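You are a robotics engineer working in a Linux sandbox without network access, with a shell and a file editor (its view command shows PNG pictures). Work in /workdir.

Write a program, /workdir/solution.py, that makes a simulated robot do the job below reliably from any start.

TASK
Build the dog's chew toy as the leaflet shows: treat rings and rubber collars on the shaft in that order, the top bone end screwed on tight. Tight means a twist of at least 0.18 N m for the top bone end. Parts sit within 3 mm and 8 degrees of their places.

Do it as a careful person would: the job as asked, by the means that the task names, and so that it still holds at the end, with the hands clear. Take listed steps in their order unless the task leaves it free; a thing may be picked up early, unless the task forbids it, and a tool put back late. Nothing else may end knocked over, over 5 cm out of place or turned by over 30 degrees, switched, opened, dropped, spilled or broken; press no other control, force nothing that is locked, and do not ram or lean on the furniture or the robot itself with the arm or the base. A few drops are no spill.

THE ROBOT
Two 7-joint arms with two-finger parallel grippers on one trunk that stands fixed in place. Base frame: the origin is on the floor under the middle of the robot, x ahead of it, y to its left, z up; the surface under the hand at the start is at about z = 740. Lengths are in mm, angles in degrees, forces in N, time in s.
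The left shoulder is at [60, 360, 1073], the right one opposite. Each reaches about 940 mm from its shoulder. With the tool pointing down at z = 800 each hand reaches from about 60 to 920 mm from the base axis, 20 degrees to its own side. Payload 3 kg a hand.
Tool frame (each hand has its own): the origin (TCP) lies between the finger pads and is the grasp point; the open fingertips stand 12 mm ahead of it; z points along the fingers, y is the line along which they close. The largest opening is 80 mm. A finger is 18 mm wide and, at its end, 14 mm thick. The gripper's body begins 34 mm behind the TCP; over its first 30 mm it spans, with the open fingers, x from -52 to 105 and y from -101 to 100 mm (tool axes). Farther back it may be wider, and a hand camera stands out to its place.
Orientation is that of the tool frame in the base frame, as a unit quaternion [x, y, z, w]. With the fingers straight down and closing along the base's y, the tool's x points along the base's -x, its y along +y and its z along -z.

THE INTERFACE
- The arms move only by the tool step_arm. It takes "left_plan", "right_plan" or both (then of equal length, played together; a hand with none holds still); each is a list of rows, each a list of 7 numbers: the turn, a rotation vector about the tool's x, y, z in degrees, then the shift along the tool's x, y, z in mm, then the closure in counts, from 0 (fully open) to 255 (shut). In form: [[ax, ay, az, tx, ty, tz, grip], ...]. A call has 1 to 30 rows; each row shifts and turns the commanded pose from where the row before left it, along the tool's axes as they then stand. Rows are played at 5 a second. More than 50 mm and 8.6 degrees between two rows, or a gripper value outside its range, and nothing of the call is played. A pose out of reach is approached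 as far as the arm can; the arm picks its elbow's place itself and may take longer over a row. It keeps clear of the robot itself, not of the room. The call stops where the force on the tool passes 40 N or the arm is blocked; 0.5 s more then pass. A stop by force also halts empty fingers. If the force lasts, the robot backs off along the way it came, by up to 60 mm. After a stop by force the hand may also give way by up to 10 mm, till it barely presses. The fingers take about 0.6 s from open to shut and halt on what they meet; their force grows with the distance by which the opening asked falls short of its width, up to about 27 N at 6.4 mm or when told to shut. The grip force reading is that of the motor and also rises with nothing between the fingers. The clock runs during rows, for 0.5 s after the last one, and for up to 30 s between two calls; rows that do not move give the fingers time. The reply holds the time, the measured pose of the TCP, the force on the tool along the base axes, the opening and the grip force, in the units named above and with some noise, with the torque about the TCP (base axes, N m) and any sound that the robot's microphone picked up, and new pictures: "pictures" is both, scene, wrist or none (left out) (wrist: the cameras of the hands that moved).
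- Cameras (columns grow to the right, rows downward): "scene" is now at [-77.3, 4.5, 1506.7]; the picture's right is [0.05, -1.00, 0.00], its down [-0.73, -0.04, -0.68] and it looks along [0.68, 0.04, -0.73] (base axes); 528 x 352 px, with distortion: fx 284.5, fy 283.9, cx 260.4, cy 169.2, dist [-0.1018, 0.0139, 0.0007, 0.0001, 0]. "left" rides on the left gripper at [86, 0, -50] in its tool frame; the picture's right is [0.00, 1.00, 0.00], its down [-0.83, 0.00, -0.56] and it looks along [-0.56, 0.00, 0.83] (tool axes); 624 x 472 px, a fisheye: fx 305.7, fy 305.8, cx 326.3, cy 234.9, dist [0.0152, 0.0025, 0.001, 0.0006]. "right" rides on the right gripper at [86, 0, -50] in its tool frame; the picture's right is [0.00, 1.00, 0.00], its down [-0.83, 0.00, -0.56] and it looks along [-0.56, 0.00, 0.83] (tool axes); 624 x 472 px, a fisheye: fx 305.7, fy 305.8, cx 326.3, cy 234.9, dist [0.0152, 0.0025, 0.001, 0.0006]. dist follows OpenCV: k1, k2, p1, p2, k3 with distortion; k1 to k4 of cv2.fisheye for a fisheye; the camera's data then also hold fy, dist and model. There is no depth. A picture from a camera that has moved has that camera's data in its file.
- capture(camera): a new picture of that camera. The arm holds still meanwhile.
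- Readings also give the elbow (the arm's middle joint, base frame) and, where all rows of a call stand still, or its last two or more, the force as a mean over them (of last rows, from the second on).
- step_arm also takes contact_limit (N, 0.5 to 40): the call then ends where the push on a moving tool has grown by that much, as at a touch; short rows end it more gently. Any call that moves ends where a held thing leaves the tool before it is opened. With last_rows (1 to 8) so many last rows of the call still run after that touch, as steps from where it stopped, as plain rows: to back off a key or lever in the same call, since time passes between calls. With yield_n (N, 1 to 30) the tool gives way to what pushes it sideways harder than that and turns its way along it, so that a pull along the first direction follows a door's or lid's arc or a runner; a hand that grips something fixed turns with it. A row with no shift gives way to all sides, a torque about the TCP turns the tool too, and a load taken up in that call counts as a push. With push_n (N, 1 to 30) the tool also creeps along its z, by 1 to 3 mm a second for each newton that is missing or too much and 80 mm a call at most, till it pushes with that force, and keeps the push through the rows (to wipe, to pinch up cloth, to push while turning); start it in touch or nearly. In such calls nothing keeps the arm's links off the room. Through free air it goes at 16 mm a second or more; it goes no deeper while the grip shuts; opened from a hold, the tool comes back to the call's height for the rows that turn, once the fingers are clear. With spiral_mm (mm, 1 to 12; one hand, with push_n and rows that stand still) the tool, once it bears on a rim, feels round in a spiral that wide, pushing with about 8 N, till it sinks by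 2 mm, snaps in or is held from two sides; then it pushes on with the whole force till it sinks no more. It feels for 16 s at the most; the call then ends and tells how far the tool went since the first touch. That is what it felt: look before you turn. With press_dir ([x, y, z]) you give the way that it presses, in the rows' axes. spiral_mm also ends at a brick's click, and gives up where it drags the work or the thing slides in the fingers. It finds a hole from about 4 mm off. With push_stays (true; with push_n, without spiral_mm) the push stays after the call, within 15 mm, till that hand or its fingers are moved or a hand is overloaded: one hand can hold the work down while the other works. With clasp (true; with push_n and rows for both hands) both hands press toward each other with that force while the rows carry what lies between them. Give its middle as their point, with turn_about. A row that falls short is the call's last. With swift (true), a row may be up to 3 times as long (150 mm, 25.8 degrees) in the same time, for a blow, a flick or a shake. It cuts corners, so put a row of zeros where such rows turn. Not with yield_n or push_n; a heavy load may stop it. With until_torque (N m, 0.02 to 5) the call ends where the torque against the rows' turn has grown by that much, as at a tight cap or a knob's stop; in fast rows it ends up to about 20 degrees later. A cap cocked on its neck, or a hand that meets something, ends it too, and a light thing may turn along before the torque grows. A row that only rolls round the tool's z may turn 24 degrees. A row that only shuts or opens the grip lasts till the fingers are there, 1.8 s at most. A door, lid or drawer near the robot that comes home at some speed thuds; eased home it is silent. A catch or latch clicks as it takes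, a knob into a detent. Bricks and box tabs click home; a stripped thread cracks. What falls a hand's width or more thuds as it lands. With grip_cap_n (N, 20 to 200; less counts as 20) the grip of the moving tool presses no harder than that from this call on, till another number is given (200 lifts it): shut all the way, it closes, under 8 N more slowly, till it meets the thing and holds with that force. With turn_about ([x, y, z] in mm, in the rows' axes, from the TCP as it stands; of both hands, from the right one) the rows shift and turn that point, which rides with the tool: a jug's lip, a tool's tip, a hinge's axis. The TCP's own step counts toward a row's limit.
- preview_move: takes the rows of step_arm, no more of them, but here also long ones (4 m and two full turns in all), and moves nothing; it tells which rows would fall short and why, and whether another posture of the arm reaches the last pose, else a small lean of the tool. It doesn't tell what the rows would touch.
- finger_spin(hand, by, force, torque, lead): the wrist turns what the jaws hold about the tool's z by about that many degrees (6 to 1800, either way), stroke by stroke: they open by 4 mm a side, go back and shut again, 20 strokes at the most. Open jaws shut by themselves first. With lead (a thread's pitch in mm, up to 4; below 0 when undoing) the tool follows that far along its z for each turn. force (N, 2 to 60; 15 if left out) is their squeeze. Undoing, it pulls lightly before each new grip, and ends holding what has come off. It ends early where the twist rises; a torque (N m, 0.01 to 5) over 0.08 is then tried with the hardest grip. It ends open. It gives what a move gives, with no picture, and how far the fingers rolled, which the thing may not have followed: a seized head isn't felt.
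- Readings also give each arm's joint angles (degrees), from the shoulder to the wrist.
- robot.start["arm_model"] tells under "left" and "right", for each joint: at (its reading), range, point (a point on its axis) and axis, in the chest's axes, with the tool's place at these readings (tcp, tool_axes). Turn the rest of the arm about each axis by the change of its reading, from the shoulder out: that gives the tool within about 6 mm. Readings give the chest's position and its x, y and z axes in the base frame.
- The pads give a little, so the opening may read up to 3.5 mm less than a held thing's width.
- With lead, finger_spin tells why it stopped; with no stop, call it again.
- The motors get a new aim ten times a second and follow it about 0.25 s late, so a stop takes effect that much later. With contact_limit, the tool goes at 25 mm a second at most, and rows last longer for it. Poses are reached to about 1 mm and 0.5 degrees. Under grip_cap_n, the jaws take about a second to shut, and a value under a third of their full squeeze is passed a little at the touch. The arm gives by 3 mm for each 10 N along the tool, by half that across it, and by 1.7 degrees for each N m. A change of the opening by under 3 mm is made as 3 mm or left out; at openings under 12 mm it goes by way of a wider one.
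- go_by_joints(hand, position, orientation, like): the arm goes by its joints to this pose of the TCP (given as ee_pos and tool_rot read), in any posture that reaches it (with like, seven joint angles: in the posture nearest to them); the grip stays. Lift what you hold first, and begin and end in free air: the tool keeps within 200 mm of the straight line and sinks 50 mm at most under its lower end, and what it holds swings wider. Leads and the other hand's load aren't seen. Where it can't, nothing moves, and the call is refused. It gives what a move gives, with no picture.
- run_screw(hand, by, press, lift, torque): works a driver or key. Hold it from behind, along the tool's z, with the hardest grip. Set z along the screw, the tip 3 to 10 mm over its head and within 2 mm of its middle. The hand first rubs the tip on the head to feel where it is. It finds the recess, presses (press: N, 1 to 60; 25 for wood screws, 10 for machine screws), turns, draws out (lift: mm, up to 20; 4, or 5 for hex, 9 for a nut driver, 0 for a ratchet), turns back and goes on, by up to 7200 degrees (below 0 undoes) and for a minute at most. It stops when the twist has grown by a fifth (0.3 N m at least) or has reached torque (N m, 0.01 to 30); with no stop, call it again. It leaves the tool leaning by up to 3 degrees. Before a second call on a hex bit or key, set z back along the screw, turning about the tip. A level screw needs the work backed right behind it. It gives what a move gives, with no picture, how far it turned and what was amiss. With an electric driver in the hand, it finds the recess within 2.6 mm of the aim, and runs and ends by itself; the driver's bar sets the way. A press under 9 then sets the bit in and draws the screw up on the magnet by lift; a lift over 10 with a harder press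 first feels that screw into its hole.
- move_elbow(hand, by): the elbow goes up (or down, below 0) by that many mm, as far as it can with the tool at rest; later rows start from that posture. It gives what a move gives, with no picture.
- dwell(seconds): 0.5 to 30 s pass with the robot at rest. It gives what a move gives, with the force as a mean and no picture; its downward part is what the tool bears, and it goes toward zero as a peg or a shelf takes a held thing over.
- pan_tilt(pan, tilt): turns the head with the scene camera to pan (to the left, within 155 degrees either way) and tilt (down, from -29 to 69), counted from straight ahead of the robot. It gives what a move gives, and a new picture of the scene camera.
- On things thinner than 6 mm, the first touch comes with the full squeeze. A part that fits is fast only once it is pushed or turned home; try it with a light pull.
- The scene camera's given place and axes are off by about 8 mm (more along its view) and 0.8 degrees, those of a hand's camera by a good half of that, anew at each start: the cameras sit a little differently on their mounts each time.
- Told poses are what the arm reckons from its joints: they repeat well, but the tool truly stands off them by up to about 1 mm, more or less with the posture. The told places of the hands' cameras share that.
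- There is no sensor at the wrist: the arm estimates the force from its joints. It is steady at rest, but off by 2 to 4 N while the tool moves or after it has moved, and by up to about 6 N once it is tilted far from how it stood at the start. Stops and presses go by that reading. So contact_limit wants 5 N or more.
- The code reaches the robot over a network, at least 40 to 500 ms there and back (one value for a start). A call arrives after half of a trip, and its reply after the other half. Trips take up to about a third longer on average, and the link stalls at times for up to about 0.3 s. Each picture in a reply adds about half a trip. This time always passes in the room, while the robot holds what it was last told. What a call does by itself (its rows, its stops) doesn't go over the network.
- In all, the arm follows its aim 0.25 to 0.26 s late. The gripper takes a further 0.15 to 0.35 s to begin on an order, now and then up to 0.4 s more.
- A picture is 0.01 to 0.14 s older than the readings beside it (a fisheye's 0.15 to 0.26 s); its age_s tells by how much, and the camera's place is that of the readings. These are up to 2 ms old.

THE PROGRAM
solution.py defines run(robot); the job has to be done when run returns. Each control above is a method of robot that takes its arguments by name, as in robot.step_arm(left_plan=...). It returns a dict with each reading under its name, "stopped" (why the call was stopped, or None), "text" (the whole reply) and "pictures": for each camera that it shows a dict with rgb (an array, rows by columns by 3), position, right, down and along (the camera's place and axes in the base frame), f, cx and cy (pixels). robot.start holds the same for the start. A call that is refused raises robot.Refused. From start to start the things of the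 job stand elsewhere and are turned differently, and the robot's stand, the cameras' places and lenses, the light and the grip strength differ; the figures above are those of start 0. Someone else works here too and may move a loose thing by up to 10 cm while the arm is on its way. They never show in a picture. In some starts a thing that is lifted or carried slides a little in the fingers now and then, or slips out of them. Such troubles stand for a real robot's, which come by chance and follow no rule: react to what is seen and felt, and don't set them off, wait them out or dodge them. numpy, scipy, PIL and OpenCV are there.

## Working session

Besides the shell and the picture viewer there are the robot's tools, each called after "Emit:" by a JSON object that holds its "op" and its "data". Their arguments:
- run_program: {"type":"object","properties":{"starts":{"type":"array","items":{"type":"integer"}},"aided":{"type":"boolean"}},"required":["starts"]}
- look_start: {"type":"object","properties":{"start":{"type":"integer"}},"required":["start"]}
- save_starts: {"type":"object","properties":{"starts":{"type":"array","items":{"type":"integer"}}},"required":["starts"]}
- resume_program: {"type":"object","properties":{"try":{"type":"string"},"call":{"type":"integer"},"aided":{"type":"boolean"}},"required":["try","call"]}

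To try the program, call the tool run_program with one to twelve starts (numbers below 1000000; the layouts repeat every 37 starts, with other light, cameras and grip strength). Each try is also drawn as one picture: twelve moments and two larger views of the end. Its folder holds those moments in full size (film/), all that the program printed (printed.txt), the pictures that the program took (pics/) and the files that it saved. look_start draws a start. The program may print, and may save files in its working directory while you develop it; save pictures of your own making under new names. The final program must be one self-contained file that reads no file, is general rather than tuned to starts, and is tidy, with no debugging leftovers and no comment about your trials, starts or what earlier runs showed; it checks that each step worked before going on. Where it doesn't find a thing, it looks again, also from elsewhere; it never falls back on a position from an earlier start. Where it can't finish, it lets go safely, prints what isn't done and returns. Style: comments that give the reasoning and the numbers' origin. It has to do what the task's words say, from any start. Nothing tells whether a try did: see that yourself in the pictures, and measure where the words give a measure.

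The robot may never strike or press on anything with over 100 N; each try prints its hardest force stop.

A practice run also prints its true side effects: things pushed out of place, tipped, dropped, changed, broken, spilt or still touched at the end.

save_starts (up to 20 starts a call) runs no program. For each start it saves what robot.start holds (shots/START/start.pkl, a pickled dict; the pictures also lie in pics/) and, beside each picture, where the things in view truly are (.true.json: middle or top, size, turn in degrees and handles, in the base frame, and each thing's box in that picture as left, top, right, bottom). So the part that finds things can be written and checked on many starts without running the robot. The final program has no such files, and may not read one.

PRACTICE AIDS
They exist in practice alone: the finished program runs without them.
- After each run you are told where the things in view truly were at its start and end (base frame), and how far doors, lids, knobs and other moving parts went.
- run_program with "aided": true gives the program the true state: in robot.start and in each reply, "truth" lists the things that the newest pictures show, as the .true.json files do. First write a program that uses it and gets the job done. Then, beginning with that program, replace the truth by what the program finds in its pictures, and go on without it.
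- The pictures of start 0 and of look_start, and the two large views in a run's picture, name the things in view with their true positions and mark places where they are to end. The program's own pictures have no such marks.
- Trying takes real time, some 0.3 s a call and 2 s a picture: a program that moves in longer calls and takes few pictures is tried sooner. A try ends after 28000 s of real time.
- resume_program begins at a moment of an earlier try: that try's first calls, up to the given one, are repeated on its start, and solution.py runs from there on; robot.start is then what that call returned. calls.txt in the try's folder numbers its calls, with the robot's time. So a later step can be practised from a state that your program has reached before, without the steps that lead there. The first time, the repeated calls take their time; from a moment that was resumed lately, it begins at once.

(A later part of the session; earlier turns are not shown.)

```bash
cd /workdir; mkdir -p old/src7 && cp src/* old/src7/; ls runs | tail -20; grep -n "screw_on\|start_thread\|is_fast\|tighten\|inspect\|rel \|!!\|\.twist \|HELPER" runs/032_start389/log.txt | cut -c1-230 | tail -120
```

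```text
030_start14
030_start144
030_start177
030_start33
030_start35
030_start36
031_start14
032_start105
032_start111
032_start113
032_start118
032_start160
032_start199
032_start236
032_start273
032_start311
032_start350
032_start389
032_start428
033_start273
86:  84.1 c41         !! the rawhide ring is not where it was
87:  84.1 c41       !! the rawhide ring is not where it was
88:  84.1 c41     !! the rawhide ring is not where it was
547: 432.6 c288  screw_on
570: 452.5 c303    start_thread left 0
588: 469.6 c312      left.twist 149.00 push_n=6
590: 474.2 c313    is_fast left
620: 490.2 c323        ->  shaft@[685.3  32.9 752. ] y88.4 t0.0 err[ 0.3  0.9 -0. ] yaw0.4 top top@[685.2  32.8 883.1] y147.0 t0.4 err[ 0.2  0.9 -0.9] yaw-0.0 rel 59 
630: 499.2 c329    left.twist 180 push_n=6
644: 515.4 c336        ->  shaft@[685.8  33.3 752. ] y85.8 t0.0 err[-0.2  0.3 -0. ] yaw-0.2 top top@[685.7  33.2 881.9] y146.6 t0.4 err[-0.3  0.3 -0.1] yaw-0.4 rel 61 
654: 524.6 c342    left.twist 180 push_n=6
668: 540.8 c349        ->  shaft@[686.3  33.6 752. ] y84.2 t0.0 err[ 0.3  0.6 -0. ] yaw0.2 top top@[686.2  33.5 881. ] y146.4 t0.4 err[ 0.1  0.5 -0. ] yaw0.4 rel 62 
678: 549.9 c355    left.twist 180 push_n=6
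692: 566.1 c362        ->  shaft@[686.6  34.3 752. ] y80.4 t0.0 err[ 0.6  0.3 -0. ] yaw0.4 top top@[686.4  34.2 879.9] y146.1 t0.6 err[ 0.4  0.3 -0.1] yaw0.1 rel 66 
702: 574.9 c368    left.twist 180 push_n=6
716: 591.1 c375        ->  shaft@[687.1  33.9 752. ] y78.3 t0.0 err[ 0.1  0.9 -0. ] yaw0.3 top top@[687.1  33.8 878. ] y145.6 t0.5 err[ 0.   0.8 -1. ] yaw-0.4 rel 67 
726: 600.1 c381    left.twist 180 push_n=6
740: 616.3 c388        ->  shaft@[687.5  34.5 752. ] y77.4 t0.0 err[ 0.5  0.5 -0. ] yaw0.4 top top@[687.5  34.3 876.8] y145.5 t0.5 err[ 0.4  0.4 -0.2] yaw0.5 rel 68 
750: 625.1 c394    left.twist 180 push_n=6
764: 641.3 c401        ->  shaft@[687.2  34.9 752. ] y75.6 t0.0 err[ 0.2  0.9 -0. ] yaw-0.4 top top@[687.2  34.7 875.8] y145.2 t0.4 err[ 0.1  0.7 -0.2] yaw0.2 rel 70 
774: 650.3 c407    left.twist 130 push_n=6
788: 665.3 c414        ->  shaft@[686.2  35.  752. ] y74.4 t0.0 err[-1.8  1.  -0. ] yaw-0.6 top top@[686.4  34.7 873.8] y-164.6 t0.4 err[-1.6  0.6 -1.2] yaw0.4 rel -59 
798: 674.4 c420    left.twist 130 push_n=6
812: 689.4 c427        ->  shaft@[688.1  34.4 752. ] y72.3 t0.0 err[ 0.1  0.4 -0. ] yaw0.3 top top@[688.   34.  874.2] y-114.5 t0.6 err[-0.1 -0.   0.2] yaw0.5 rel -7 
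822: 698.2 c433    left.twist 130 push_n=6
836: 708.8 c440        ->  shaft@[688.4  34.4 752. ] y31.2 t0.0 err[-0.6  1.4 -0. ] yaw0.2 top top@[688.7  33.7 872. ] y-63.2 t0.5 err[-0.3  0.8 -2. ] yaw-0.2 rel 86 
846: 718.0 c446  tighten
864: 741.2 c457    left.twist 3
866: 743.9 c458    HELPER 0.21 0.02 own 0.21 F[0.7, 2.2, 0.5] M[0.04, 0.16, 0.0]
867: 743.9 c458    left.twist 3
869: 744.7 c459    HELPER 0.02 -0.05 own 0.20 F[0.8, 2.0, 0.4] M[-0.02, 0.2, -0.07]
870: 744.7 c459    left.twist 3
872: 745.4 c460    HELPER -0.05 -0.00 own 0.15 F[0.7, 2.1, 0.4] M[-0.05, 0.17, -0.02]
873: 745.4 c460    left.twist 3
875: 746.2 c461    HELPER -0.00 0.01 own 0.15 F[0.7, 2.0, 0.4] M[0.01, 0.12, -0.01]
876: 746.2 c461    left.twist 3
878: 746.9 c462    HELPER 0.01 0.01 own 0.14 F[0.7, 2.0, 0.4] M[-0.01, 0.13, -0.01]
879: 746.9 c462    left.twist 3
881: 747.7 c463    HELPER 0.01 0.01 own 0.13 F[0.8, 2.0, 0.4] M[0.0, 0.25, -0.01]
882: 747.7 c463    left.twist 3
884: 748.5 c464    HELPER 0.01 0.04 own 0.11 F[0.8, 2.1, 0.3] M[-0.03, 0.16, 0.02]
885: 748.5 c464    left.twist 3
887: 749.2 c465    HELPER 0.04 0.01 own 0.14 F[0.7, 2.3, 0.3] M[-0.04, 0.23, -0.01]
888: 749.2 c465    left.twist 3
890: 750.0 c466    HELPER 0.01 0.07 own 0.09 F[0.6, 2.2, 0.3] M[-0.02, 0.2, 0.05]
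891: 750.0 c466    left.twist 3
893: 750.8 c467    HELPER 0.07 0.10 own 0.07 F[1.0, 2.0, 0.4] M[0.02, 0.29, 0.07]
894: 750.8 c467    left.twist 3
896: 751.5 c468    HELPER 0.10 0.02 own 0.13 F[0.6, 2.1, 0.3] M[-0.01, 0.09, 0.0]
897: 751.5 c468    left.twist 3
899: 752.3 c469    HELPER 0.02 0.03 own 0.11 F[0.7, 2.3, 0.4] M[-0.06, 0.12, 0.01]
900: 752.3 c469    left.twist 3
902: 753.0 c470    HELPER 0.03 0.06 own 0.09 F[0.7, 2.1, 0.3] M[-0.05, 0.21, 0.04]
903: 753.0 c470    left.twist 3
905: 753.8 c471    HELPER 0.06 0.05 own 0.08 F[0.8, 2.1, 0.4] M[-0.04, 0.3, 0.03]
906: 753.8 c471    left.twist 3
908: 754.5 c472    HELPER 0.05 0.02 own 0.10 F[0.7, 2.1, 0.3] M[-0.04, 0.27, 0.0]
909: 754.5 c472    left.twist 3
911: 755.3 c473    HELPER 0.02 0.06 own 0.08 F[0.8, 2.0, 0.4] M[-0.03, 0.25, 0.04]
912: 755.3 c473    left.twist 3
914: 756.1 c474    HELPER 0.06 0.07 own 0.06 F[0.7, 2.1, 0.4] M[-0.03, 0.29, 0.05]
915: 756.1 c474    left.twist 3
917: 756.8 c475    HELPER 0.07 0.01 own 0.13 F[0.5, 2.0, 0.4] M[0.0, 0.11, 0.0]
918: 756.8 c475    left.twist 3
920: 757.6 c476    HELPER 0.01 0.08 own 0.06 F[1.0, 2.4, 0.3] M[-0.08, 0.16, 0.05]
921: 757.6 c476    left.twist 3
923: 758.4 c477    HELPER 0.08 0.03 own 0.09 F[0.7, 2.1, 0.4] M[-0.07, 0.27, 0.01]
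953: 781.4 c491        ->  shaft@[684.4  31.6 752. ] y89.8 t0.0 err[ 0.4  0.6 -0. ] yaw-0.2 top top@[684.2  31.4 873.9] y-7.1 t0.4 err[ 0.1  0.4 -0.1] yaw-0.1 rel 83 
954: 781.4 c491  inspect
955: 781.4 c491  tighten
969: 797.7 c497        ->  shaft@[684.5  31.2 752. ] y89.7 t0.0 err[ 0.5  0.2 -0. ] yaw-0.3 top top@[684.   30.3 873.7] y-7.3 t0.2 err[ 0.  -0.7 -0.3] yaw-0.3 rel 83 
996: 824.2 c513    right.twist 3
998: 825.2 c514    HELPER -0.34 -0.47 own 0.36 F[0.5, 5.2, 0.3] M[-0.2, 0.34, -0.46]
999: 825.2 c514    right.twist 3
1001: 826.2 c515    HELPER -0.47 -0.23 own 0.17 F[-0.6, 4.2, 0.5] M[-0.11, 0.34, -0.25]
1002: 826.2 c515    right.twist 3
1004: 827.1 c516    HELPER -0.23 -0.35 own 0.20 F[0.6, 4.3, -0.4] M[-0.09, 0.42, -0.33]
1005: 827.1 c516    right.twist 3
1007: 828.1 c517    HELPER -0.35 -0.33 own 0.16 F[0.0, 5.5, 0.0] M[-0.18, 0.42, -0.33]
1008: 828.1 c517    right.twist 3
1010: 829.0 c518    HELPER -0.33 -0.39 own 0.19 F[1.2, 6.2, -0.5] M[-0.45, 0.5, -0.36]
1011: 829.0 c518    right.twist 3
1013: 830.0 c519    HELPER -0.39 -0.31 own 0.23 F[0.0, 7.5, -0.1] M[-0.49, 0.31, -0.31]
1014: 830.0 c519    right.twist 3
1016: 831.0 c520    HELPER -0.31 -0.41 own 0.30 F[1.2, 6.5, -0.6] M[-0.33, 0.41, -0.38]
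1017: 831.0 c520    right.twist 3
1019: 831.9 c521    HELPER -0.41 -0.61 own 0.39 F[2.0, 4.5, -1.0] M[-0.24, 0.39, -0.56]
1020: 831.9 c521    right.twist 3
1022: 832.9 c522    HELPER -0.61 -0.69 own 0.45 F[2.5, 5.9, -0.4] M[-0.28, 0.34, -0.63]
1023: 832.9 c522    right.twist 3
1025: 833.9 c523    HELPER -0.69 -0.62 own 0.42 F[3.8, 5.3, -1.2] M[-0.3, 0.45, -0.52]
1026: 833.9 c523    right.twist 3
1028: 834.8 c524    HELPER -0.62 -0.35 own 0.40 F[3.1, 4.9, -0.3] M[-0.12, 0.48, -0.28]
1029: 834.8 c524    right.twist 3
1031: 835.8 c525    HELPER -0.35 -0.63 own 0.45 F[4.9, 4.1, 0.4] M[-0.16, 0.63, -0.5]
1032: 835.8 c525    right.twist 3
1034: 836.8 c526    HELPER -0.63 -0.75 own 0.59 F[4.3, 4.2, 0.9] M[-0.11, 0.52, -0.64]
1065: 860.9 c541        ->  shaft@[684.1  34.  752. ] y75.5 t0.0 err[ 0.1 -0.   0. ] yaw-0.5 top top@[683.5  33.3 874.4] y148.0 t0.2 err[-0.5 -0.7  0.4] yaw0.0 rel 72 
1066: 860.9 c541  inspect
```

```bash
cd /workdir; sed -n '540,632p;820,866p;921,996p' runs/032_start389/log.txt | cut -c1-260
```

```text
 429.0 c285      -> True  
 429.0 c285    right.set_fingers 58.00
 431.0 c286      ->  [684.7  29.8 873.4] y22.0 t0.3 F[0.3, 0.7, 1.8] M[-0.21, -0.06, 0.32] gap58.3 gf0.0 q[13, 50, 26, 77, -23, 58, 21] sw-22 w-55 
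 432.6 c288    confirm shaft@[684.5  31.2 752. ] y90.2 t0.0 v50 [8]
 432.6 c288      search shaft@[684.5  31.4 752. ] y90.1 t0.0 [v50] 0.9
 432.6 c288      -> 0.24 shaft@[684.5  31.4 752. ] y90.1 t0.0 err[-0.5  1.4 -0. ] yaw0.1 
 432.6 c288    search red@[684.5  31.6 859.3] y90.1 t0.1 [v50] 0.65
 432.6 c288  screw_on
 432.6 c288    fetch top
 432.6 c288      approach left top@[836.6 149.4 752. ] y49.1 t0.0 grip(c30 gap48.0 [ 0.   0.  18.5] y-0.0 t5.0)
 432.6 c288        right.travel [ 420. -500. 1030.] y-0.0 t0.0
 437.7 c290          ->  q[-28, -26, 7, 151, 4, 54, -24] sw3 
 437.7 c291        left.travel [836.6 149.4 840.5] y49.1 t5.0
 443.0 c293          ->  q[5, 66, 18, 52, -16, 60, 69] sw-20 
 443.0 c294        confirm top@[836.6 149.4 752. ] y49.1 t0.0 v51 [17]
 443.0 c294          search top@[835.3 148.8 752. ] y49.2 t0.0 [v51] 0.91
 443.0 c294          -> 1.56 top@[835.3 148.8 752. ] y49.2 t0.0 err[0.3 0.8 0. ] yaw0.2 
 444.6 c296        confirm top@[835.3 148.8 752. ] y49.2 t0.0 v52 [17]
 444.6 c296          search top@[834.7 148.3 752. ] y49.1 t0.0 [v52] 0.9
 444.6 c296          -> 0.83 top@[834.7 148.3 752. ] y49.1 t0.0 err[-0.3  0.3 -0. ] yaw0.1 
 444.6 c296        -> True  
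 444.6 c296      take left top@[834.7 148.3 752. ] y49.1 t0.0 grip(c30 gap48.0 [ 0.   0.  18.5] y-0.0 t5.0)
 444.6 c296        left.feel_to [834.7 148.3 780.5] y49.1 t5.0 limit=7
 446.7 c297          -> False [834.9 149.6 780.5] y49.2 t5.0 F[0.5, 4.5, 0.3] M[-0.46, 0.14, -0.06] gap48.2 gf0.1 q[6, 72, 17, 49, -16, 56, 69] sw-19 w109 
 446.7 c297        left.sink_to [834.7 148.3 770.5] y49.1 t5.0
 450.5 c301          ->  [834.1 148.2 770.8] y49.5 t5.2 F[-1.0, 3.2, -0.1] M[-0.28, -0.02, 0.07] gap48.2 gf0.1 q[6, 73, 17, 49, -16, 56, 69] sw-20 w110 
 450.5 c301        left.set_fingers 0.00
 452.5 c302          ->  [834.2 148.1 771.3] y49.4 t5.1 F[-0.3, 3.8, 2.3] M[-0.35, 0.03, 0.03] gap33.8 gf20.7 q[6, 73, 17, 48, -16, 56, 69] sw-19 w110 
 452.5 c302        ->  [834.2 148.1 771.3] y49.4 t5.1 F[-0.3, 3.8, 2.3] M[-0.35, 0.03, 0.03] gap33.8 gf20.7 q[6, 73, 17, 48, -16, 56, 69] sw-19 w110 
 452.5 c302      -> left  
 452.5 c303    start_thread left 0
 452.5 c303      aim left [ 684.4   31.4 1011. ] y-62.9 t0.0 0
 452.5 c303        left.travel [ 684.4   31.4 1011. ] y-62.9 t0.0
 460.3 c305          ->  q[-5, 39, 45, 82, -28, 70, -20] sw-30 
 460.3 c306        check_hold left v54
 460.3 c306          confirm_hold left v54
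 460.3 c306            search top@[685.3  31.6 991. ] y-63.1 t4.3 [v54] 0.95
 460.3 c306            search top@[685.2  31.6 991. ] y-63.1 t4.0 [v54] 0.95
 460.3 c306            ->  [-0.5  1.4 19.4] y0.2 t4.3 err[ 0.4  0.3 -1. ] yaw-0.1 truetilt4 
 460.3 c306        confirm shaft@[684.5  31.4 752. ] y90.1 t0.0 v54 [9]
 460.3 c306          search shaft@[685.1  31.6 752. ] y89.2 t0.0 [v54] 0.9
 460.3 c306          -> 1.37 shaft@[685.1  31.6 752. ] y89.2 t0.0 err[ 0.1  1.6 -0. ] yaw-0.8 
 460.3 c306        -> [685.1  31.6 886. ]  
 460.3 c306      left.sink_to [685.   31.9 909.5] y-63.6 t4.3
 466.1 c310        ->  [684.9  31.2 909.1] y-63.6 t4.0 F[1.0, 3.3, -0.2] M[-0.36, 0.07, 0.03] gap33.8 gf20.9 q[-4, 47, 41, 84, -30, 63, -21] sw-32 w9 
 466.1 c310      left.feel_to [685.   31.9 901.5] y-63.6 t4.3 step=1.20 limit=5
 466.1 c311        STOP stopped in row 8 (left hand): the force on the tool changed by as much as was asked; the commanded pose now lies on the row's line, as far along as the tool got
 468.3 c311        -> True [685.5  32.2 904.8] y-63.5 t3.9 F[0.1, 5.5, 0.8] M[-0.67, 0.2, -0.02] gap33.6 gf20.4 q[-3, 48, 41, 84, -30, 63, -21] sw-32 w9 
 469.6 c312      left.twist 149.00 push_n=6
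 474.2 c313        ->  [685.5  31.6 903. ] y147.3 t2.8 F[1.6, 3.0, 5.3] M[-0.64, 0.34, 0.05] gap33.6 gf20.8 q[-12, 55, 56, 85, -51, 67, -159] sw-46 w-140 
 474.2 c313    is_fast left
 476.5 c316      confirm_hold left v55
 476.5 c316        search top@[684.7  32.3 898.1] y146.9 t0.5 [v55] 0.84
 476.5 c316        search top@[684.6  32.4 898. ] y146.9 t0.6 [v55] 0.85
 476.5 c316        ->  [-1.2  0.6 19.5] y0.5 t2.9 err[0.8 0.3 0.1] yaw-0.1 
 476.5 c316      base_under_top v55 751.99
 476.5 c316        search shaft@[682.7  33.  752. ] y84.3 t0.0 [v55] 0.51
 476.5 c316        -> shaft@[682.7  33.  752. ] y84.3 t0.0  
 476.5 c316      base_under_top v55 766.50
 476.5 c316        search shaft@[685.   32.5 766.5] y88.4 t0.0 [v55] 0.96
 476.5 c316        -> shaft@[685.   32.5 766.5] y88.4 t0.0  
 476.5 c316      left.set_down 883.54
 476.5 c316        left.feel_to [685.5  31.4 907.1] y147.3 t2.6
 478.8 c317          -> False [685.6  31.3 907. ] y147.3 t2.6 F[0.6, 4.2, -4.6] M[-0.41, 0.08, 0.03] gap33.6 gf20.9 q[-12, 54, 56, 85, -51, 67, -159] sw-46 w-140 
 478.8 c317        left.feel_to [685.5  31.4 901.6] y147.3 t2.6 step=1.20 limit=5
 480.6 c318          -> False [685.7  31.4 903.1] y147.3 t2.6 F[-1.2, 5.2, -1.7] M[-0.46, -0.12, -0.02] gap33.6 gf20.4 q[-12, 55, 56, 85, -51, 67, -159] sw-46 w-140 
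 480.6 c318        left.set_fingers 50.00
 482.5 c319          ->  [685.8  31.3 902. ] y147.3 t3.2 F[-0.3, 3.6, -1.3] M[-0.24, 0.09, -0.03] gap49.7 gf0.1 q[-12, 55, 56, 85, -51, 67, -159] sw-46 w-140 
 483.9 c320        ->  [685.5  31.7 946.7] y147.2 t3.1 F[1.0, 1.2, -0.4] M[-0.19, 0.17, 0.01] gap49.7 gf0.1 q[-13, 52, 58, 84, -48, 71, -160] sw-45 w-140 
 483.9 c320      -> True  
 483.9 c320    grip_top left
 483.9 c320      left.travel [684.9  32.3 944. ] y-33.1 t0.0
 490.2 c322        ->  q[2, 40, 33, 87, -23, 61, 7] sw-23 
 490.2 c322      see_toy left
 490.2 c323        confirm top@[684.9  32.3 883.5] y146.9 t0.0 v56 [8] slack=[6]
 490.2 c323          search top@[685.2  32.8 883.1] y147.0 t0.4 [v56] 0.95
 490.2 c323          -> 0.93 top@[685.2  32.8 883.1] y147.0 t0.4 err[ 0.2  0.9 -0.9] yaw-0.0 
 490.2 c323        base_under_top v56 751.99
 490.2 c323          search shaft@[685.3  32.9 752. ] y88.4 t0.0 [v56] 0.93
 490.2 c323          -> shaft@[685.3  32.9 752. ] y88.4 t0.0  
 490.2 c323        ->  shaft@[685.3  32.9 752. ] y88.4 t0.0 err[ 0.3  0.9 -0. ] yaw0.4 top top@[685.2  32.8 883.1] y147.0 t0.4 err[ 0.2  0.9 -0.9] yaw-0.0 rel 59 
 490.2 c323      take left top@[685.2  32.8 883.1] y-33.0 t0.0 grip(c0 gap48.0 [ 0.   0.  18.5] y-0.0 t0.0)
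 490.2 c323        left.feel_to [685.2  32.8 911.6] y-33.0 t0.0 limit=7
 493.4 c324          -> False [684.8  33.3 911.5] y-32.9 t0.4 F[0.2, 3.3, 1.4] M[-0.35, 0.08, 0.07] gap59.8 gf0.1 q[3, 42, 31, 87, -24, 58, 8] sw-23 w40 
 493.4 c324        left.sink_to [685.2  32.8 901.6] y-33.0 t0.0
 497.2 c328          ->  [685.3  33.1 901.6] y-33.0 t0.3 F[1.1, 4.1, 0.2] M[-0.3, 0.15, 0.01] gap59.8 gf0.0 q[3, 43, 31, 88, -25, 57, 8] sw-23 w40 
 497.2 c328        left.set_fingers 0.00
 499.2 c329          ->  [685.3  33.  901.6] y-33.0 t0.5 F[0.4, 4.1, 0.1] M[-0.32, 0.07, 0.04] gap33.6 gf21.5 q[3, 43, 31, 88, -25, 57, 8] sw-23 w40 
 499.2 c329        ->  [685.3  33.  901.6] y-33.0 t0.5 F[0.4, 4.1, 0.1] M[-0.32, 0.07, 0.04] gap33.6 gf21.5 q[3, 43, 31, 88, -25, 57, 8] sw-23 w40 
 499.2 c329      -> left  
 499.2 c329    left.twist 180 push_n=6
 504.6 c330      ->  [686.   32.5 900.1] y146.6 t0.6 F[0.5, 5.4, 5.8] M[-0.5, 0.18, 0.04] gap33.6 gf21.0 q[-13, 55, 55, 85, -47, 65, -162] sw-46 w-141 
 504.6 c330    left.set_fingers 50.00
 698.2 c433        ->  [687.9  34.2 892.4] y65.5 t0.3 F[3.2, 3.6, 1.6] M[-0.21, 0.32, 0.02] gap33.6 gf21.1 q[24, 39, 4, 88, -3, 53, 95] sw-3 w138 
 698.2 c433      -> left  
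 698.2 c433    left.twist 130 push_n=6
 702.4 c434      ->  [688.6  32.9 891.2] y-64.5 t0.5 F[-1.0, 2.4, 4.0] M[-0.36, -0.04, 0.04] gap33.6 gf21.4 q[7, 42, 26, 87, -21, 54, -25] sw-19 w8 
 702.4 c434    left.set_fingers 50.00
 704.7 c435      ->  [688.7  32.8 891.2] y-64.5 t0.4 F[-0.7, 3.7, -1.6] M[-0.32, -0.09, -0.03] gap49.7 gf0.0 q[7, 43, 26, 87, -21, 55, -25] sw-19 w8 
 704.7 c435    grip_top left
 704.7 c435      left.travel [688.7  32.9 933.5] y-64.5 t0.0
 708.8 c439        ->  q[7, 39, 27, 86, -19, 59, -26] sw-19 
 708.8 c439      see_toy left
 708.8 c440        confirm top@[688.7  32.9 873. ] y-64.5 t0.5 v65 [8] slack=[6]
 708.8 c440          search top@[688.7  33.7 872. ] y-63.2 t0.5 [v65] 0.89
 708.8 c440          -> 1.94 top@[688.7  33.7 872. ] y-63.2 t0.5 err[-0.3  0.8 -2. ] yaw-0.2 
 708.8 c440        base_under_top v65 751.98
 708.8 c440          search shaft@[688.4  34.4 752. ] y31.2 t0.0 [v65] 0.95
 708.8 c440          -> shaft@[688.4  34.4 752. ] y31.2 t0.0  
 708.8 c440        ->  shaft@[688.4  34.4 752. ] y31.2 t0.0 err[-0.6  1.4 -0. ] yaw0.2 top top@[688.7  33.7 872. ] y-63.2 t0.5 err[-0.3  0.8 -2. ] yaw-0.2 rel 86 
 708.8 c440      take left top@[688.7  33.7 872. ] y-63.2 t0.0 grip(c0 gap48.0 [ 0.   0.  18.5] y-0.0 t0.0)
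 708.8 c440        left.feel_to [688.7  33.7 900.5] y-63.2 t0.0 limit=7
 712.0 c441          -> False [689.4  34.2 901.5] y-63.5 t0.4 F[0.4, 1.0, 0.4] M[-0.07, 0.06, 0.15] gap59.8 gf0.1 q[7, 42, 25, 87, -20, 56, -25] sw-19 w9 
 712.0 c441        left.sink_to [688.7  33.7 890.5] y-63.2 t0.0
 715.8 c445          ->  [688.2  34.  890.2] y-63.3 t0.3 F[0.8, 2.8, 0.7] M[-0.26, 0.16, 0.05] gap59.8 gf0.1 q[7, 42, 25, 88, -20, 54, -25] sw-19 w9 
 715.8 c445        left.set_fingers 0.00
 718.0 c446          ->  [688.2  34.  890.2] y-63.3 t0.3 F[0.8, 2.6, 0.8] M[-0.23, 0.15, 0.06] gap33.6 gf20.7 q[7, 42, 25, 88, -20, 54, -25] sw-19 w9 
 718.0 c446        ->  [688.2  34.  890.2] y-63.3 t0.3 F[0.8, 2.6, 0.8] M[-0.23, 0.15, 0.06] gap33.6 gf20.7 q[7, 42, 25, 88, -20, 54, -25] sw-19 w9 
 718.0 c446      -> left  
 718.0 c446  tighten
 718.0 c446    carry_toy left [675.   0. 752.] y90.0 t0.0
 726.5 c449    right.travel [675.  -88.6 861. ] y90.0 t60.0
 732.4 c451      ->  q[10, 39, 4, 103, 77, 58, -135] sw0 
 734.0 c454    check_hold left v67
 734.0 c454      confirm_hold left v67
 734.0 c454        search top@[675.    0.4 936.7] y-4.1 t0.4 [v67] 0.87
 734.0 c454        search top@[675.    0.5 936.8] y-4.1 t0.5 [v67] 0.87
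 734.0 c454        ->  [-0.9  0.4 16.6] y-0.2 t0.3 err[-0.1  0.4 -0.3] yaw-0.1 
 734.0 c454    search shaft@[674.3   0.7 815.8] y89.7 t0.2 [v66, v67] 0.87
 734.0 c454    right.close_in [674.1 -27.3 828.8] y89.7 t60.1
 735.6 c455      right.feel_to [674.1 -27.3 828.8] y89.7 t60.1 step=5 limit=7
 739.2 c456        -> False [674.7 -27.9 828.1] y89.5 t60.2 F[1.7, 1.7, 1.6] M[-0.24, 0.17, 0.24] gap62.4 gf0.1 q[-25, 63, 53, 102, 34, 26, -116] sw-43 w16 
 739.2 c456      ->  [674.7 -27.9 828.1] y89.5 t60.2 F[1.7, 1.7, 1.6] M[-0.24, 0.17, 0.24] gap62.4 gf0.1 q[-25, 63, 53, 102, 34, 26, -116] sw-43 w16 
 739.2 c456    right.pinch_lobe
 739.2 c456      right.set_fingers 0
 741.2 c457        ->  [674.7 -28.  828.1] y89.4 t60.2 F[1.3, 1.9, 1.6] M[-0.1, 0.03, 0.17] gap39.4 gf21.4 q[-25, 63, 53, 102, 34, 26, -116] sw-43 w16 
 741.2 c457      ->  [674.7 -28.  828.1] y89.4 t60.2 F[1.3, 1.9, 1.6] M[-0.1, 0.03, 0.17] gap39.4 gf21.4 q[-25, 63, 53, 102, 34, 26, -116] sw-43 w16 
 741.2 c457    left.twist 3
 743.9 c458      ->  [674.1  -0.2 953.6] y-7.0 t0.4 F[-1.0, 2.3, -2.7] M[-0.19, -0.05, 0.21] gap33.6 gf21.5 q[71, 52, -58, 82, 45, 70, 1] sw46 w68 
 743.9 c458    HELPER 0.21 0.02 own 0.21 F[0.7, 2.2, 0.5] M[0.04, 0.16, 0.0]
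 757.6 c476    left.twist 3
 758.4 c477      ->  [674.4  -0.2 953.7] y-7.5 t0.4 F[0.4, 2.3, -3.8] M[-0.06, 0.03, 0.09] gap33.6 gf20.8 q[71, 52, -58, 82, 45, 70, 0] sw46 w68 
 758.4 c477    HELPER 0.08 0.03 own 0.09 F[0.7, 2.1, 0.4] M[-0.07, 0.27, 0.01]
 758.4 c477    right.withdraw
 758.4 c477      right.set_fingers 62
 760.3 c478        ->  [675.  -27.7 828.4] y89.5 t60.2 F[0.7, 2.5, 0.3] M[-0.07, 0.19, 0.06] gap62.4 gf0.1 q[-25, 63, 53, 102, 34, 26, -116] sw-43 w16 
 761.9 c479      ->  [673.8 -87.7 863.7] y89.5 t60.2 F[2.9, 2.6, 1.6] M[-0.25, 0.27, 0.14] gap62.4 gf0.1 q[-33, 56, 55, 108, 34, 31, -116] sw-40 w21 
 761.9 c479    put_back left
 763.5 c480      right.travel [ 420. -500. 1030.] y-0.0 t0.0
 769.5 c482        ->  q[-81, -46, 56, 148, 40, 68, -54] sw41 
 769.5 c483      JOINTS right [-26.4, -25.9, 5.1, 151.3, 2.8, 54.3, -23.5]
 771.8 c483      carry_toy left [685.5  31.3 752. ] y89.8 t0.0
 774.3 c485      stand_toy left 874.00
 774.3 c486        confirm_hold left v68
 774.3 c486          search top@[685.2  31.3 889. ] y-7.0 t0.0 [v68] 0.93
 774.3 c486          search top@[685.2  31.3 889. ] y-7.0 t0.1 [v68] 0.93
 774.3 c486          ->  [-0.9  0.4 16.6] y-0.5 t0.3 err[-0.8  0.3  0. ] yaw-0.0 truetilt1 
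 774.3 c486        left.set_down 874.00
 774.3 c486          left.feel_to [684.4  31.  894.6] y-7.6 t0.3
 775.9 c487            -> False [684.9  30.5 894.9] y-7.6 t0.3 F[-0.1, 3.5, -0.9] M[-0.3, 0.01, 0.08] gap33.6 gf20.9 q[68, 55, -55, 85, 48, 65, -4] sw45 w65 
 775.9 c487          left.feel_to [684.4  31.  889.1] y-7.6 t0.3 step=1.20 limit=5
 777.7 c488            -> False [684.1  31.1 890.5] y-7.6 t0.3 F[1.0, 3.5, 0.8] M[-0.43, 0.2, 0.05] gap33.6 gf21.1 q[68, 55, -54, 86, 48, 64, -4] sw46 w65 
 777.7 c488          left.set_fingers 50.00
 780.1 c489            ->  [684.   31.1 890.4] y-7.6 t0.2 F[1.4, 3.9, -1.4] M[-0.37, 0.22, 0.07] gap49.7 gf0.0 q[68, 55, -54, 86, 48, 64, -4] sw45 w65 
 781.4 c490          ->  [684.1  31.3 934.3] y-7.6 t0.6 F[1.5, 4.6, -1.4] M[-0.42, 0.2, 0.06] gap49.7 gf0.0 q[68, 52, -56, 85, 45, 68, -3] sw44 w65 
 781.4 c490      see_toy left
 781.4 c491        confirm top@[684.9  31.3 874. ] y-7.0 t0.0 v69 [8] slack=[6]
 781.4 c491          search top@[684.2  31.4 873.9] y-7.1 t0.4 [v69] 0.9
 781.4 c491          -> 0.88 top@[684.2  31.4 873.9] y-7.1 t0.4 err[ 0.1  0.4 -0.1] yaw-0.1 
 781.4 c491        base_under_top v69 752.00
 781.4 c491          search shaft@[684.4  31.6 752. ] y89.8 t0.0 [v69] 0.96
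 781.4 c491          -> shaft@[684.4  31.6 752. ] y89.8 t0.0  
 781.4 c491        ->  shaft@[684.4  31.6 752. ] y89.8 t0.0 err[ 0.4  0.6 -0. ] yaw-0.2 top top@[684.2  31.4 873.9] y-7.1 t0.4 err[ 0.1  0.4 -0.1] yaw-0.1 rel 83 
 781.4 c491  inspect
 781.4 c491  tighten
 781.4 c491    grip_top
 781.4 c491      left.travel [ 420.  500. 1030.] y-0.0 t0.0
 786.6 c493        ->  q[110, 37, -134, 150, 30, 61, -45] sw28 
 786.6 c494      JOINTS left [-26.1, -25.6, 4.8, 151.2, 2.8, 54.5, -23.5]
 791.6 c494      right.travel [684.2  31.4 934.4] y172.9 t0.0
 797.7 c496        ->  q[13, 45, 26, 76, -20, 63, -131] sw-21 
 797.7 c496      see_toy right
 797.7 c497        confirm top@[684.2  31.4 873.9] y-7.1 t0.4 v70 [8] slack=[6]
 797.7 c497          search top@[684.   30.3 873.7] y-7.3 t0.2 [v70] 0.85
 797.7 c497          -> 1.40 top@[684.   30.3 873.7] y-7.3 t0.2 err[ 0.  -0.7 -0.3] yaw-0.3 
 797.7 c497        base_under_top v70 752.00
 797.7 c497          search shaft@[684.5  31.2 752. ] y89.7 t0.0 [v70] 0.94
 797.7 c497          -> shaft@[684.5  31.2 752. ] y89.7 t0.0  
 797.7 c497        ->  shaft@[684.5  31.2 752. ] y89.7 t0.0 err[ 0.5  0.2 -0. ] yaw-0.3 top top@[684.   30.3 873.7] y-7.3 t0.2 err[ 0.  -0.7 -0.3] yaw-0.3 rel 83 
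 797.7 c497      take right top@[684.   30.3 873.7] y172.7 t0.0 grip(c0 gap48.0 [ 0.   0.  18.5] y-0.0 t0.0)
 797.7 c497        right.feel_to [684.   30.3 902.2] y172.7 t0.0 limit=7
 800.9 c498          -> False [683.8  29.7 902.2] y172.9 t0.4 F[-0.1, 1.3, 2.3] M[-0.24, 0.02, 0.28] gap59.5 gf0.1 q[14, 47, 25, 78, -22, 60, -130] sw-21 w96 
 800.9 c498        right.sink_to [684.   30.3 892.2] y172.7 t0.0
 804.8 c502          ->  [683.4  30.8 892.8] y172.7 t0.5 F[0.4, 1.8, -0.3] M[-0.21, 0.11, 0.34] gap59.5 gf0.0 q[14, 48, 25, 78, -22, 58, -130] sw-21 w96 
 804.8 c502        right.set_fingers 0.00
 806.7 c503          ->  [683.3  30.9 892.7] y172.7 t0.5 F[0.3, 2.5, -0.2] M[-0.25, 0.07, 0.35] gap33.6 gf21.0 q[14, 48, 25, 78, -22, 58, -130] sw-21 w96 
 806.7 c503        ->  [683.3  30.9 892.7] y172.7 t0.5 F[0.3, 2.5, -0.2] M[-0.25, 0.07, 0.35] gap33.6 gf21.0 q[14, 48, 25, 78, -22, 58, -130] sw-21 w96 
 806.7 c503      -> right  
 806.7 c503    carry_toy right [675.   0. 752.] y90.0 t0.0
 809.5 c505    left.travel [675.   88.6 861. ] y-90.0 t60.0
 815.4 c507      ->  q[11, 39, 2, 103, 78, 58, -135] sw1 
 816.9 c510    check_hold right v72
 816.9 c510      confirm_hold right v72
 816.9 c510        search top@[675.1  -0.3 935.1] y173.2 t1.1 [v72] 0.92
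 816.9 c510        search top@[675.1  -0.3 935.1] y173.3 t1.1 [v72] 0.93
 816.9 c510        ->  [ 0.3  1.1 18.6] y0.0 t1.0 err[ 0.2 -1.5  0.1] yaw0.2 
 816.9 c510    search shaft@[675.4   1.  812.7] y-89.8 t0.2 [v71, v72] 0.92
 816.9 c510    left.close_in [675.3  29.  825.6] y-89.8 t60.1
 818.5 c511      left.feel_to [675.3  29.  825.6] y-89.8 t60.1 step=5 limit=7
 822.2 c512        -> False [675.7  29.3 826.8] y-89.8 t60.3 F[-3.1, 6.3, -1.4] M[-0.35, 0.13, 0.04] gap61.7 gf0.0 q[-20, 58, 47, 100, 45, 30, -123] sw-35 w-17 
 822.2 c512      ->  [675.7  29.3 826.8] y-89.8 t60.3 F[-3.1, 6.3, -1.4] M[-0.35, 0.13, 0.04] gap61.7 gf0.0 q[-20, 58, 47, 100, 45, 30, -123] sw-35 w-17 
 822.2 c512    left.pinch_lobe
 822.2 c512      left.set_fingers 0
 824.2 c513        ->  [675.9  29.1 826.4] y-89.7 t60.0 F[1.5, 6.5, -1.1] M[-0.07, 0.37, -0.3] gap39.4 gf21.4 q[-20, 58, 47, 100, 45, 30, -122] sw-35 w-16 
 824.2 c513      ->  [675.9  29.1 826.4] y-89.7 t60.0 F[1.5, 6.5, -1.1] M[-0.07, 0.37, -0.3] gap39.4 gf21.4 q[-20, 58, 47, 100, 45, 30, -122] sw-35 w-16 
 824.2 c513    right.twist 3
```

```bash
cd /workdir; sed -n '455,462p' runs/032_start389/calls.txt | cut -c1-400; cat > solution.py <<'E'
def run(robot):
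    print(robot.start['text'])
    print(robot.preview_move(left_plan=[[0,0,3,0,0,0,255]]*10))
    for k in range(3):
        r=robot.step_arm(left_plan=[[0,0,3,0,0,0,255],[0,0,0,0,0,0,255]])
        print(r['text'])
    print(robot.preview_move(left_plan=[[0,0,3,0,0,0,255]]*10))
    print(robot.preview_move(left_plan=[[0,0,-3,0,0,0,255]]*10))
E
```

```text
455 735.6 s step_arm
456 739.2 s step_arm
457 741.2 s step_arm
458 743.9 s step_arm
459 744.7 s step_arm
460 745.4 s step_arm
461 746.2 s step_arm
462 746.9 s step_arm
```

Emit:
{"op": "resume_program", "data": {"try": "032_start389", "call": 457, "aided": true}}

```text
start 389: the program ran to its end; ended at 746 s after 6 calls; force stops 0; side effects: gnaw shaft is still touched; gnaw end is still touched; picture: runs/034_start389/film.png
truly, at the start (base frame, mm): bone shaft middle [685.0, 30.0, 819.0], turned -90.0 degrees; rawhide ring middle [843.0, -192.0, 756.0], turned -131.0 degrees; blue rubber collar middle [607.0, 52.0, 759.0], turned 30.0 degrees; sweet potato ring middle [723.0, 174.0, 756.0], turned -45.0 degrees; green rubber collar middle [642.0, -255.0, 759.0], turned -142.0 degrees; sweet potato ring middle [580.0, -179.0, 756.0], turned 116.0 degrees; purple rubber collar middle [640.0, 252.0, 759.0], turned -176.0 degrees; rawhide ring middle [843.0, 245.0, 756.0], turned -8.0 degrees; red rubber collar middle [731.0, -136.0, 759.0], turned 96.0 degrees; top bone end middle [835.0, 148.0, 765.0], turned -131.0 degrees; chew toy parts board middle [735.0, 30.0, 746.0], turned -90.0 degrees
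truly, at the end (base frame, mm): bone shaft middle [675.0, 0.0, 882.0], turned -90.0 degrees; rawhide ring middle [675.0, 1.0, 918.0], turned -121.0 degrees; blue rubber collar middle [675.0, 1.0, 858.0], turned 39.0 degrees; sweet potato ring middle [675.0, 1.0, 870.0], turned -43.0 degrees; green rubber collar middle [675.0, 1.0, 882.0], turned -130.0 degrees; sweet potato ring middle [675.0, 1.0, 894.0], turned 117.0 degrees; purple rubber collar middle [675.0, 1.0, 906.0], turned 176.0 degrees; rawhide ring middle [675.0, 1.0, 846.0], turned -2.0 degrees; red rubber collar middle [675.0, 0.0, 930.0], turned 92.0 degrees; top bone end middle [675.0, 0.0, 950.0], turned -7.0 degrees; chew toy parts board middle [735.0, 30.0, 746.0], turned -90.0 degrees; chew toy leaflet middle [1053.0, -148.0, 873.0], turned -84.0 degrees
], 'yaw': -2.0, 'tilt': 0, 'foot_top_z': [841.0, 851.0]}, {'name': 'red rubber collar', 'centre': [675.0, 1.0, 930.0], 'size': [42.0, 42.0, 15.0], 'yaw': 92.0, 'tilt': 0, 'foot_top_z': [922.0, 937.0]}, {'name': 'top bone end', 'centre': [675.0, 0.0, 950.0], 'size': [92.0, 40.0, 26.0], 'yaw': -7.0, 'tilt': 0, 'foot_top_z': [937.0, 963.0]}, {'name': 'chew toy parts board', 'centre': [735.0, 30.0, 746.0], 'size': [640.0, 320.0, 12.0], 'yaw': -90.0, 'tilt': 0, 'foot_top_z': [740.0, 752.0]}, {'name': 'chew toy leaflet', 'centre': [1053.0, -148.0, 873.0], 'size': [420.0, 193.0, 265.0], 'yaw': -84.0, 'tilt': 0, 'foot_top_z': [740.0, 1005.0]}], 'pictures': {}}
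{'stopped': None, 'text': 'every row is in reach', 'every row is in reach': '', 'truth': [{'name': 'bone shaft', 'centre': [675.0, 0.0, 882.0], 'size': [92.0, 40.0, 134.0], 'yaw': -90.0, 'tilt': 0, 'foot_top_z': [815.0, 950.0]}, {'name': 'rawhide ring', 'centre': [675.0, 1.0, 918.0], 'size': [50.0, 50.0, 9.0], 'yaw': -121.0, 'tilt': 0, 'foot_top_z': [913.0, 922.0]}, {'name': 'blue rubber collar', 'centre': [675.0, 1.0, 858.0], 'size': [42.0, 42.0, 15.0], 'yaw': 39.0, 'tilt': 0, 'foot_top_z': [850.0, 866.0]}, {'name': 'sweet potato ring', 'centre': [675.0, 1.0, 870.0], 'size': [50.0, 50.0, 9.0], 'yaw': -43.0, 'tilt': 0, 'foot_top_z': [865.0, 875.0]}, {'name': 'green rubber collar', 'centre': [675.0, 1.0, 882.0], 'size': [42.0, 42.0, 15.0], 'yaw': -130.0, 'tilt': 0, 'foot_top_z': [874.0, 889.0]}, {'name': 'sweet potato ring', 'centre': [675.0, 1.0, 894.0], 'size': [50.0, 50.0, 9.0], 'yaw': 117.0, 'tilt': 0, 'foot_top_z': [889.0, 898.0]}, {'name': 'purple rubber collar', 'centre': [675.0, 1.0, 906.0], 'size': [42.0, 42.0, 15.0], 'yaw': 176.0, 'tilt': 0, 'foot_top_z': [898.0, 913.0]}, {'name': 'rawhide ring', 'centre': [675.0, 1.0, 846.0], 'size': [50.0, 50.0, 9.0], 'yaw': -2.0, 'tilt': 0, 'foot_top_z': [841.0, 851.0]}, {'name': 'red rubber collar', 'centre': [675.0, 1.0, 930.0], 'size': [42.0, 42.0, 15.0], 'yaw': 92.0, 'tilt': 0, 'foot_top_z': [922.0, 937.0]}, {'name': 'top bone end', 'centre': [675.0, 0.0, 950.0], 'size': [92.0, 40.0, 26.0], 'yaw': -7.0, 'tilt': 0, 'foot_top_z': [937.0, 963.0]}, {'name': 'chew toy parts board', 'centre': [735.0, 30.0, 746.0], 'size': [640.0, 320.0, 12.0], 'yaw': -90.0, 'tilt': 0, 'foot_top_z': [740.0, 752.0]}, {'name': 'chew toy leaflet', 'centre': [1053.0, -148.0, 873.0], 'size': [420.0, 193.0, 265.0], 'yaw': -84.0, 'tilt': 0, 'foot_top_z':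 [740.0, 1005.0]}], 'pictures': {}}
```

```bash
cd /workdir; cut -c1-420 runs/034_start389/printed.txt | head -80
```

```text
clock: 741.2
left_ee_pos: [674.2, 0.1, 953.2]
left_tool_rot: [0.038, 0.999, 0.001, 0.001]
left_contact_force: [-0.6, 4.3, -2.7]
left_mean force: [-0.89, 4.41, -2.45]
left_moment: [-0.55, 0.08, 0.16]
left_finger_gap: 33.6
left_grip_force: 21.4
left_joint angles: [18.3, 36.5, 15.5, 84.6, -10.7, 60.3, 31.8]
left_elbow: [292.0, 260.0, 1280.0]
right_ee_pos: [674.6, -27.9, 828.1]
right_tool_rot: [-0.609, 0.615, 0.353, 0.357]
right_contact_force: [1.3, 1.9, 1.6]
right_mean force: [1.63, 1.86, 1.58]
right_moment: [-0.1, 0.03, 0.17]
right_finger_gap: 39.4
right_grip_force: 21.0
right_joint angles: [-24.7, 62.8, 53.1, 101.8, 34.3, 26.4, -116.3]
right_elbow: [362.9, -426.9, 1173.0]
right joints allow a turn about the tool's z of: [0.0, -140.0]
chest position: [0.1, -0.1, 1072.8]
chest axes: [[1.0, 0.0, -0.0001], [0.0, 1.0, 0.0], [0.0001, 0.0, 1.0]]
head pan, tilt: [1.3, 45.6]
{'stopped': None, 'text': 'left hand would fall short: row 2, 3, 4, 5, 6, 7, 8, 9, 10 (row 2: the arm would meet the other arm; short by 0.0 mm and 3.0 degrees; another posture of the arm reaches the last pose)', 'left hand would fall short': 'row 2, 3, 4, 5, 6, 7, 8, 9, 10 (row 2: the arm would meet the other arm; short by 0.0 mm and 3.0 degrees; another posture of the arm reaches the last pose)', 'truth': [{'name':
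clock: 744.1
left_ee_pos: [673.9, -0.0, 953.6]
left_tool_rot: [0.064, 0.998, 0.0, 0.002]
left_contact_force: [-0.8, 0.8, -1.8]
left_moment: [-0.16, -0.01, 0.14]
left_finger_gap: 33.6
left_grip_force: 21.1
left_joint angles: [73.6, 56.1, -63.9, 82.0, 51.0, 73.4, -1.7]
left_elbow: [211.0, 109.9, 1219.0]
right_ee_pos: [674.6, -27.5, 828.2]
right_tool_rot: [-0.607, 0.615, 0.352, 0.358]
right_contact_force: [2.1, 2.8, 0.2]
right_moment: [-0.05, 0.17, 0.0]
right_finger_gap: 39.4
right_grip_force: 21.2
right_joint angles: [-24.8, 62.9, 53.4, 101.9, 34.5, 26.1, -116.4]
right_elbow: [363.8, -428.0, 1172.9]
left joints allow a turn about the tool's z of: [0.0, -60.0]
chest position: [0.1, -0.1, 1072.8]
chest axes: [[1.0, 0.0, -0.0001], [0.0, 1.0, 0.0], [0.0001, 0.0, 1.0]]
head pan, tilt: [1.3, 45.6]
clock: 744.8
left_ee_pos: [674.0, 0.2, 953.7]
left_tool_rot: [0.064, 0.998, -0.001, 0.002]
left_contact_force: [-0.9, 0.4, -0.8]
left_moment: [-0.11, 0.01, 0.12]
left_finger_gap: 33.6
left_grip_force: 20.7
left_joint angles: [73.6, 56.0, -63.9, 82.0, 51.0, 73.3, -1.8]
left_elbow: [211.0, 109.9, 1219.0]
left hand out of reach, approached as far as the arm can: row 1 (row 1: the arm would meet the other arm; short by 0.0 mm and 3.0 degrees)
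right_ee_pos: [675.0, -27.2, 828.5]
right_tool_rot: [-0.608, 0.615, 0.353, 0.358]
right_contact_force: [2.2, 3.3, 0.2]
right_moment: [-0.16, 0.14, 0.02]
right_finger_gap: 39.4
right_grip_force: 20.9
right_joint angles: [-24.8, 62.9, 53.3, 101.9, 34.4, 26.2, -116.3]
right_elbow: [363.9, -426.9, 1173.0]
left joints allow a turn about the tool's z of: [0.0, -60.0]
chest position: [0.1, -0.1, 1072.8]
chest axes: [[1.0, 0.0, -0.0001], [0.0, 1.0, 0.0], [0.0001, 0.0, 1.0]]
head pan, tilt: [1.3, 45.6]
clock: 745.6
left_ee_pos: [674.0, 0.2, 953.7]
left_tool_rot: [0.065, 0.998, -0.001, 0.002]
left_contact_force: [-0.7, 0.6, -0.8]
left_moment: [-0.12, -0.01, 0.07]
left_finger_gap: 33.6
left_grip_force: 20.6
left_joint angles: [73.6, 56.0, -63.9, 82.0, 51.0, 73.3, -1.8]
left_elbow: [211.0, 110.1, 1220.0]
left hand out of reach, approached as far as the arm can: row 1 (row 1: the arm would meet the other arm; short by 0.0 mm and 3.0 degrees)
right_ee_pos: [675.1, -27.2, 828.5]
right_tool_rot: [-0.608, 0.614, 0.353, 0.357]
right_contact_force: [2.0, 3.1, 0.2]
```

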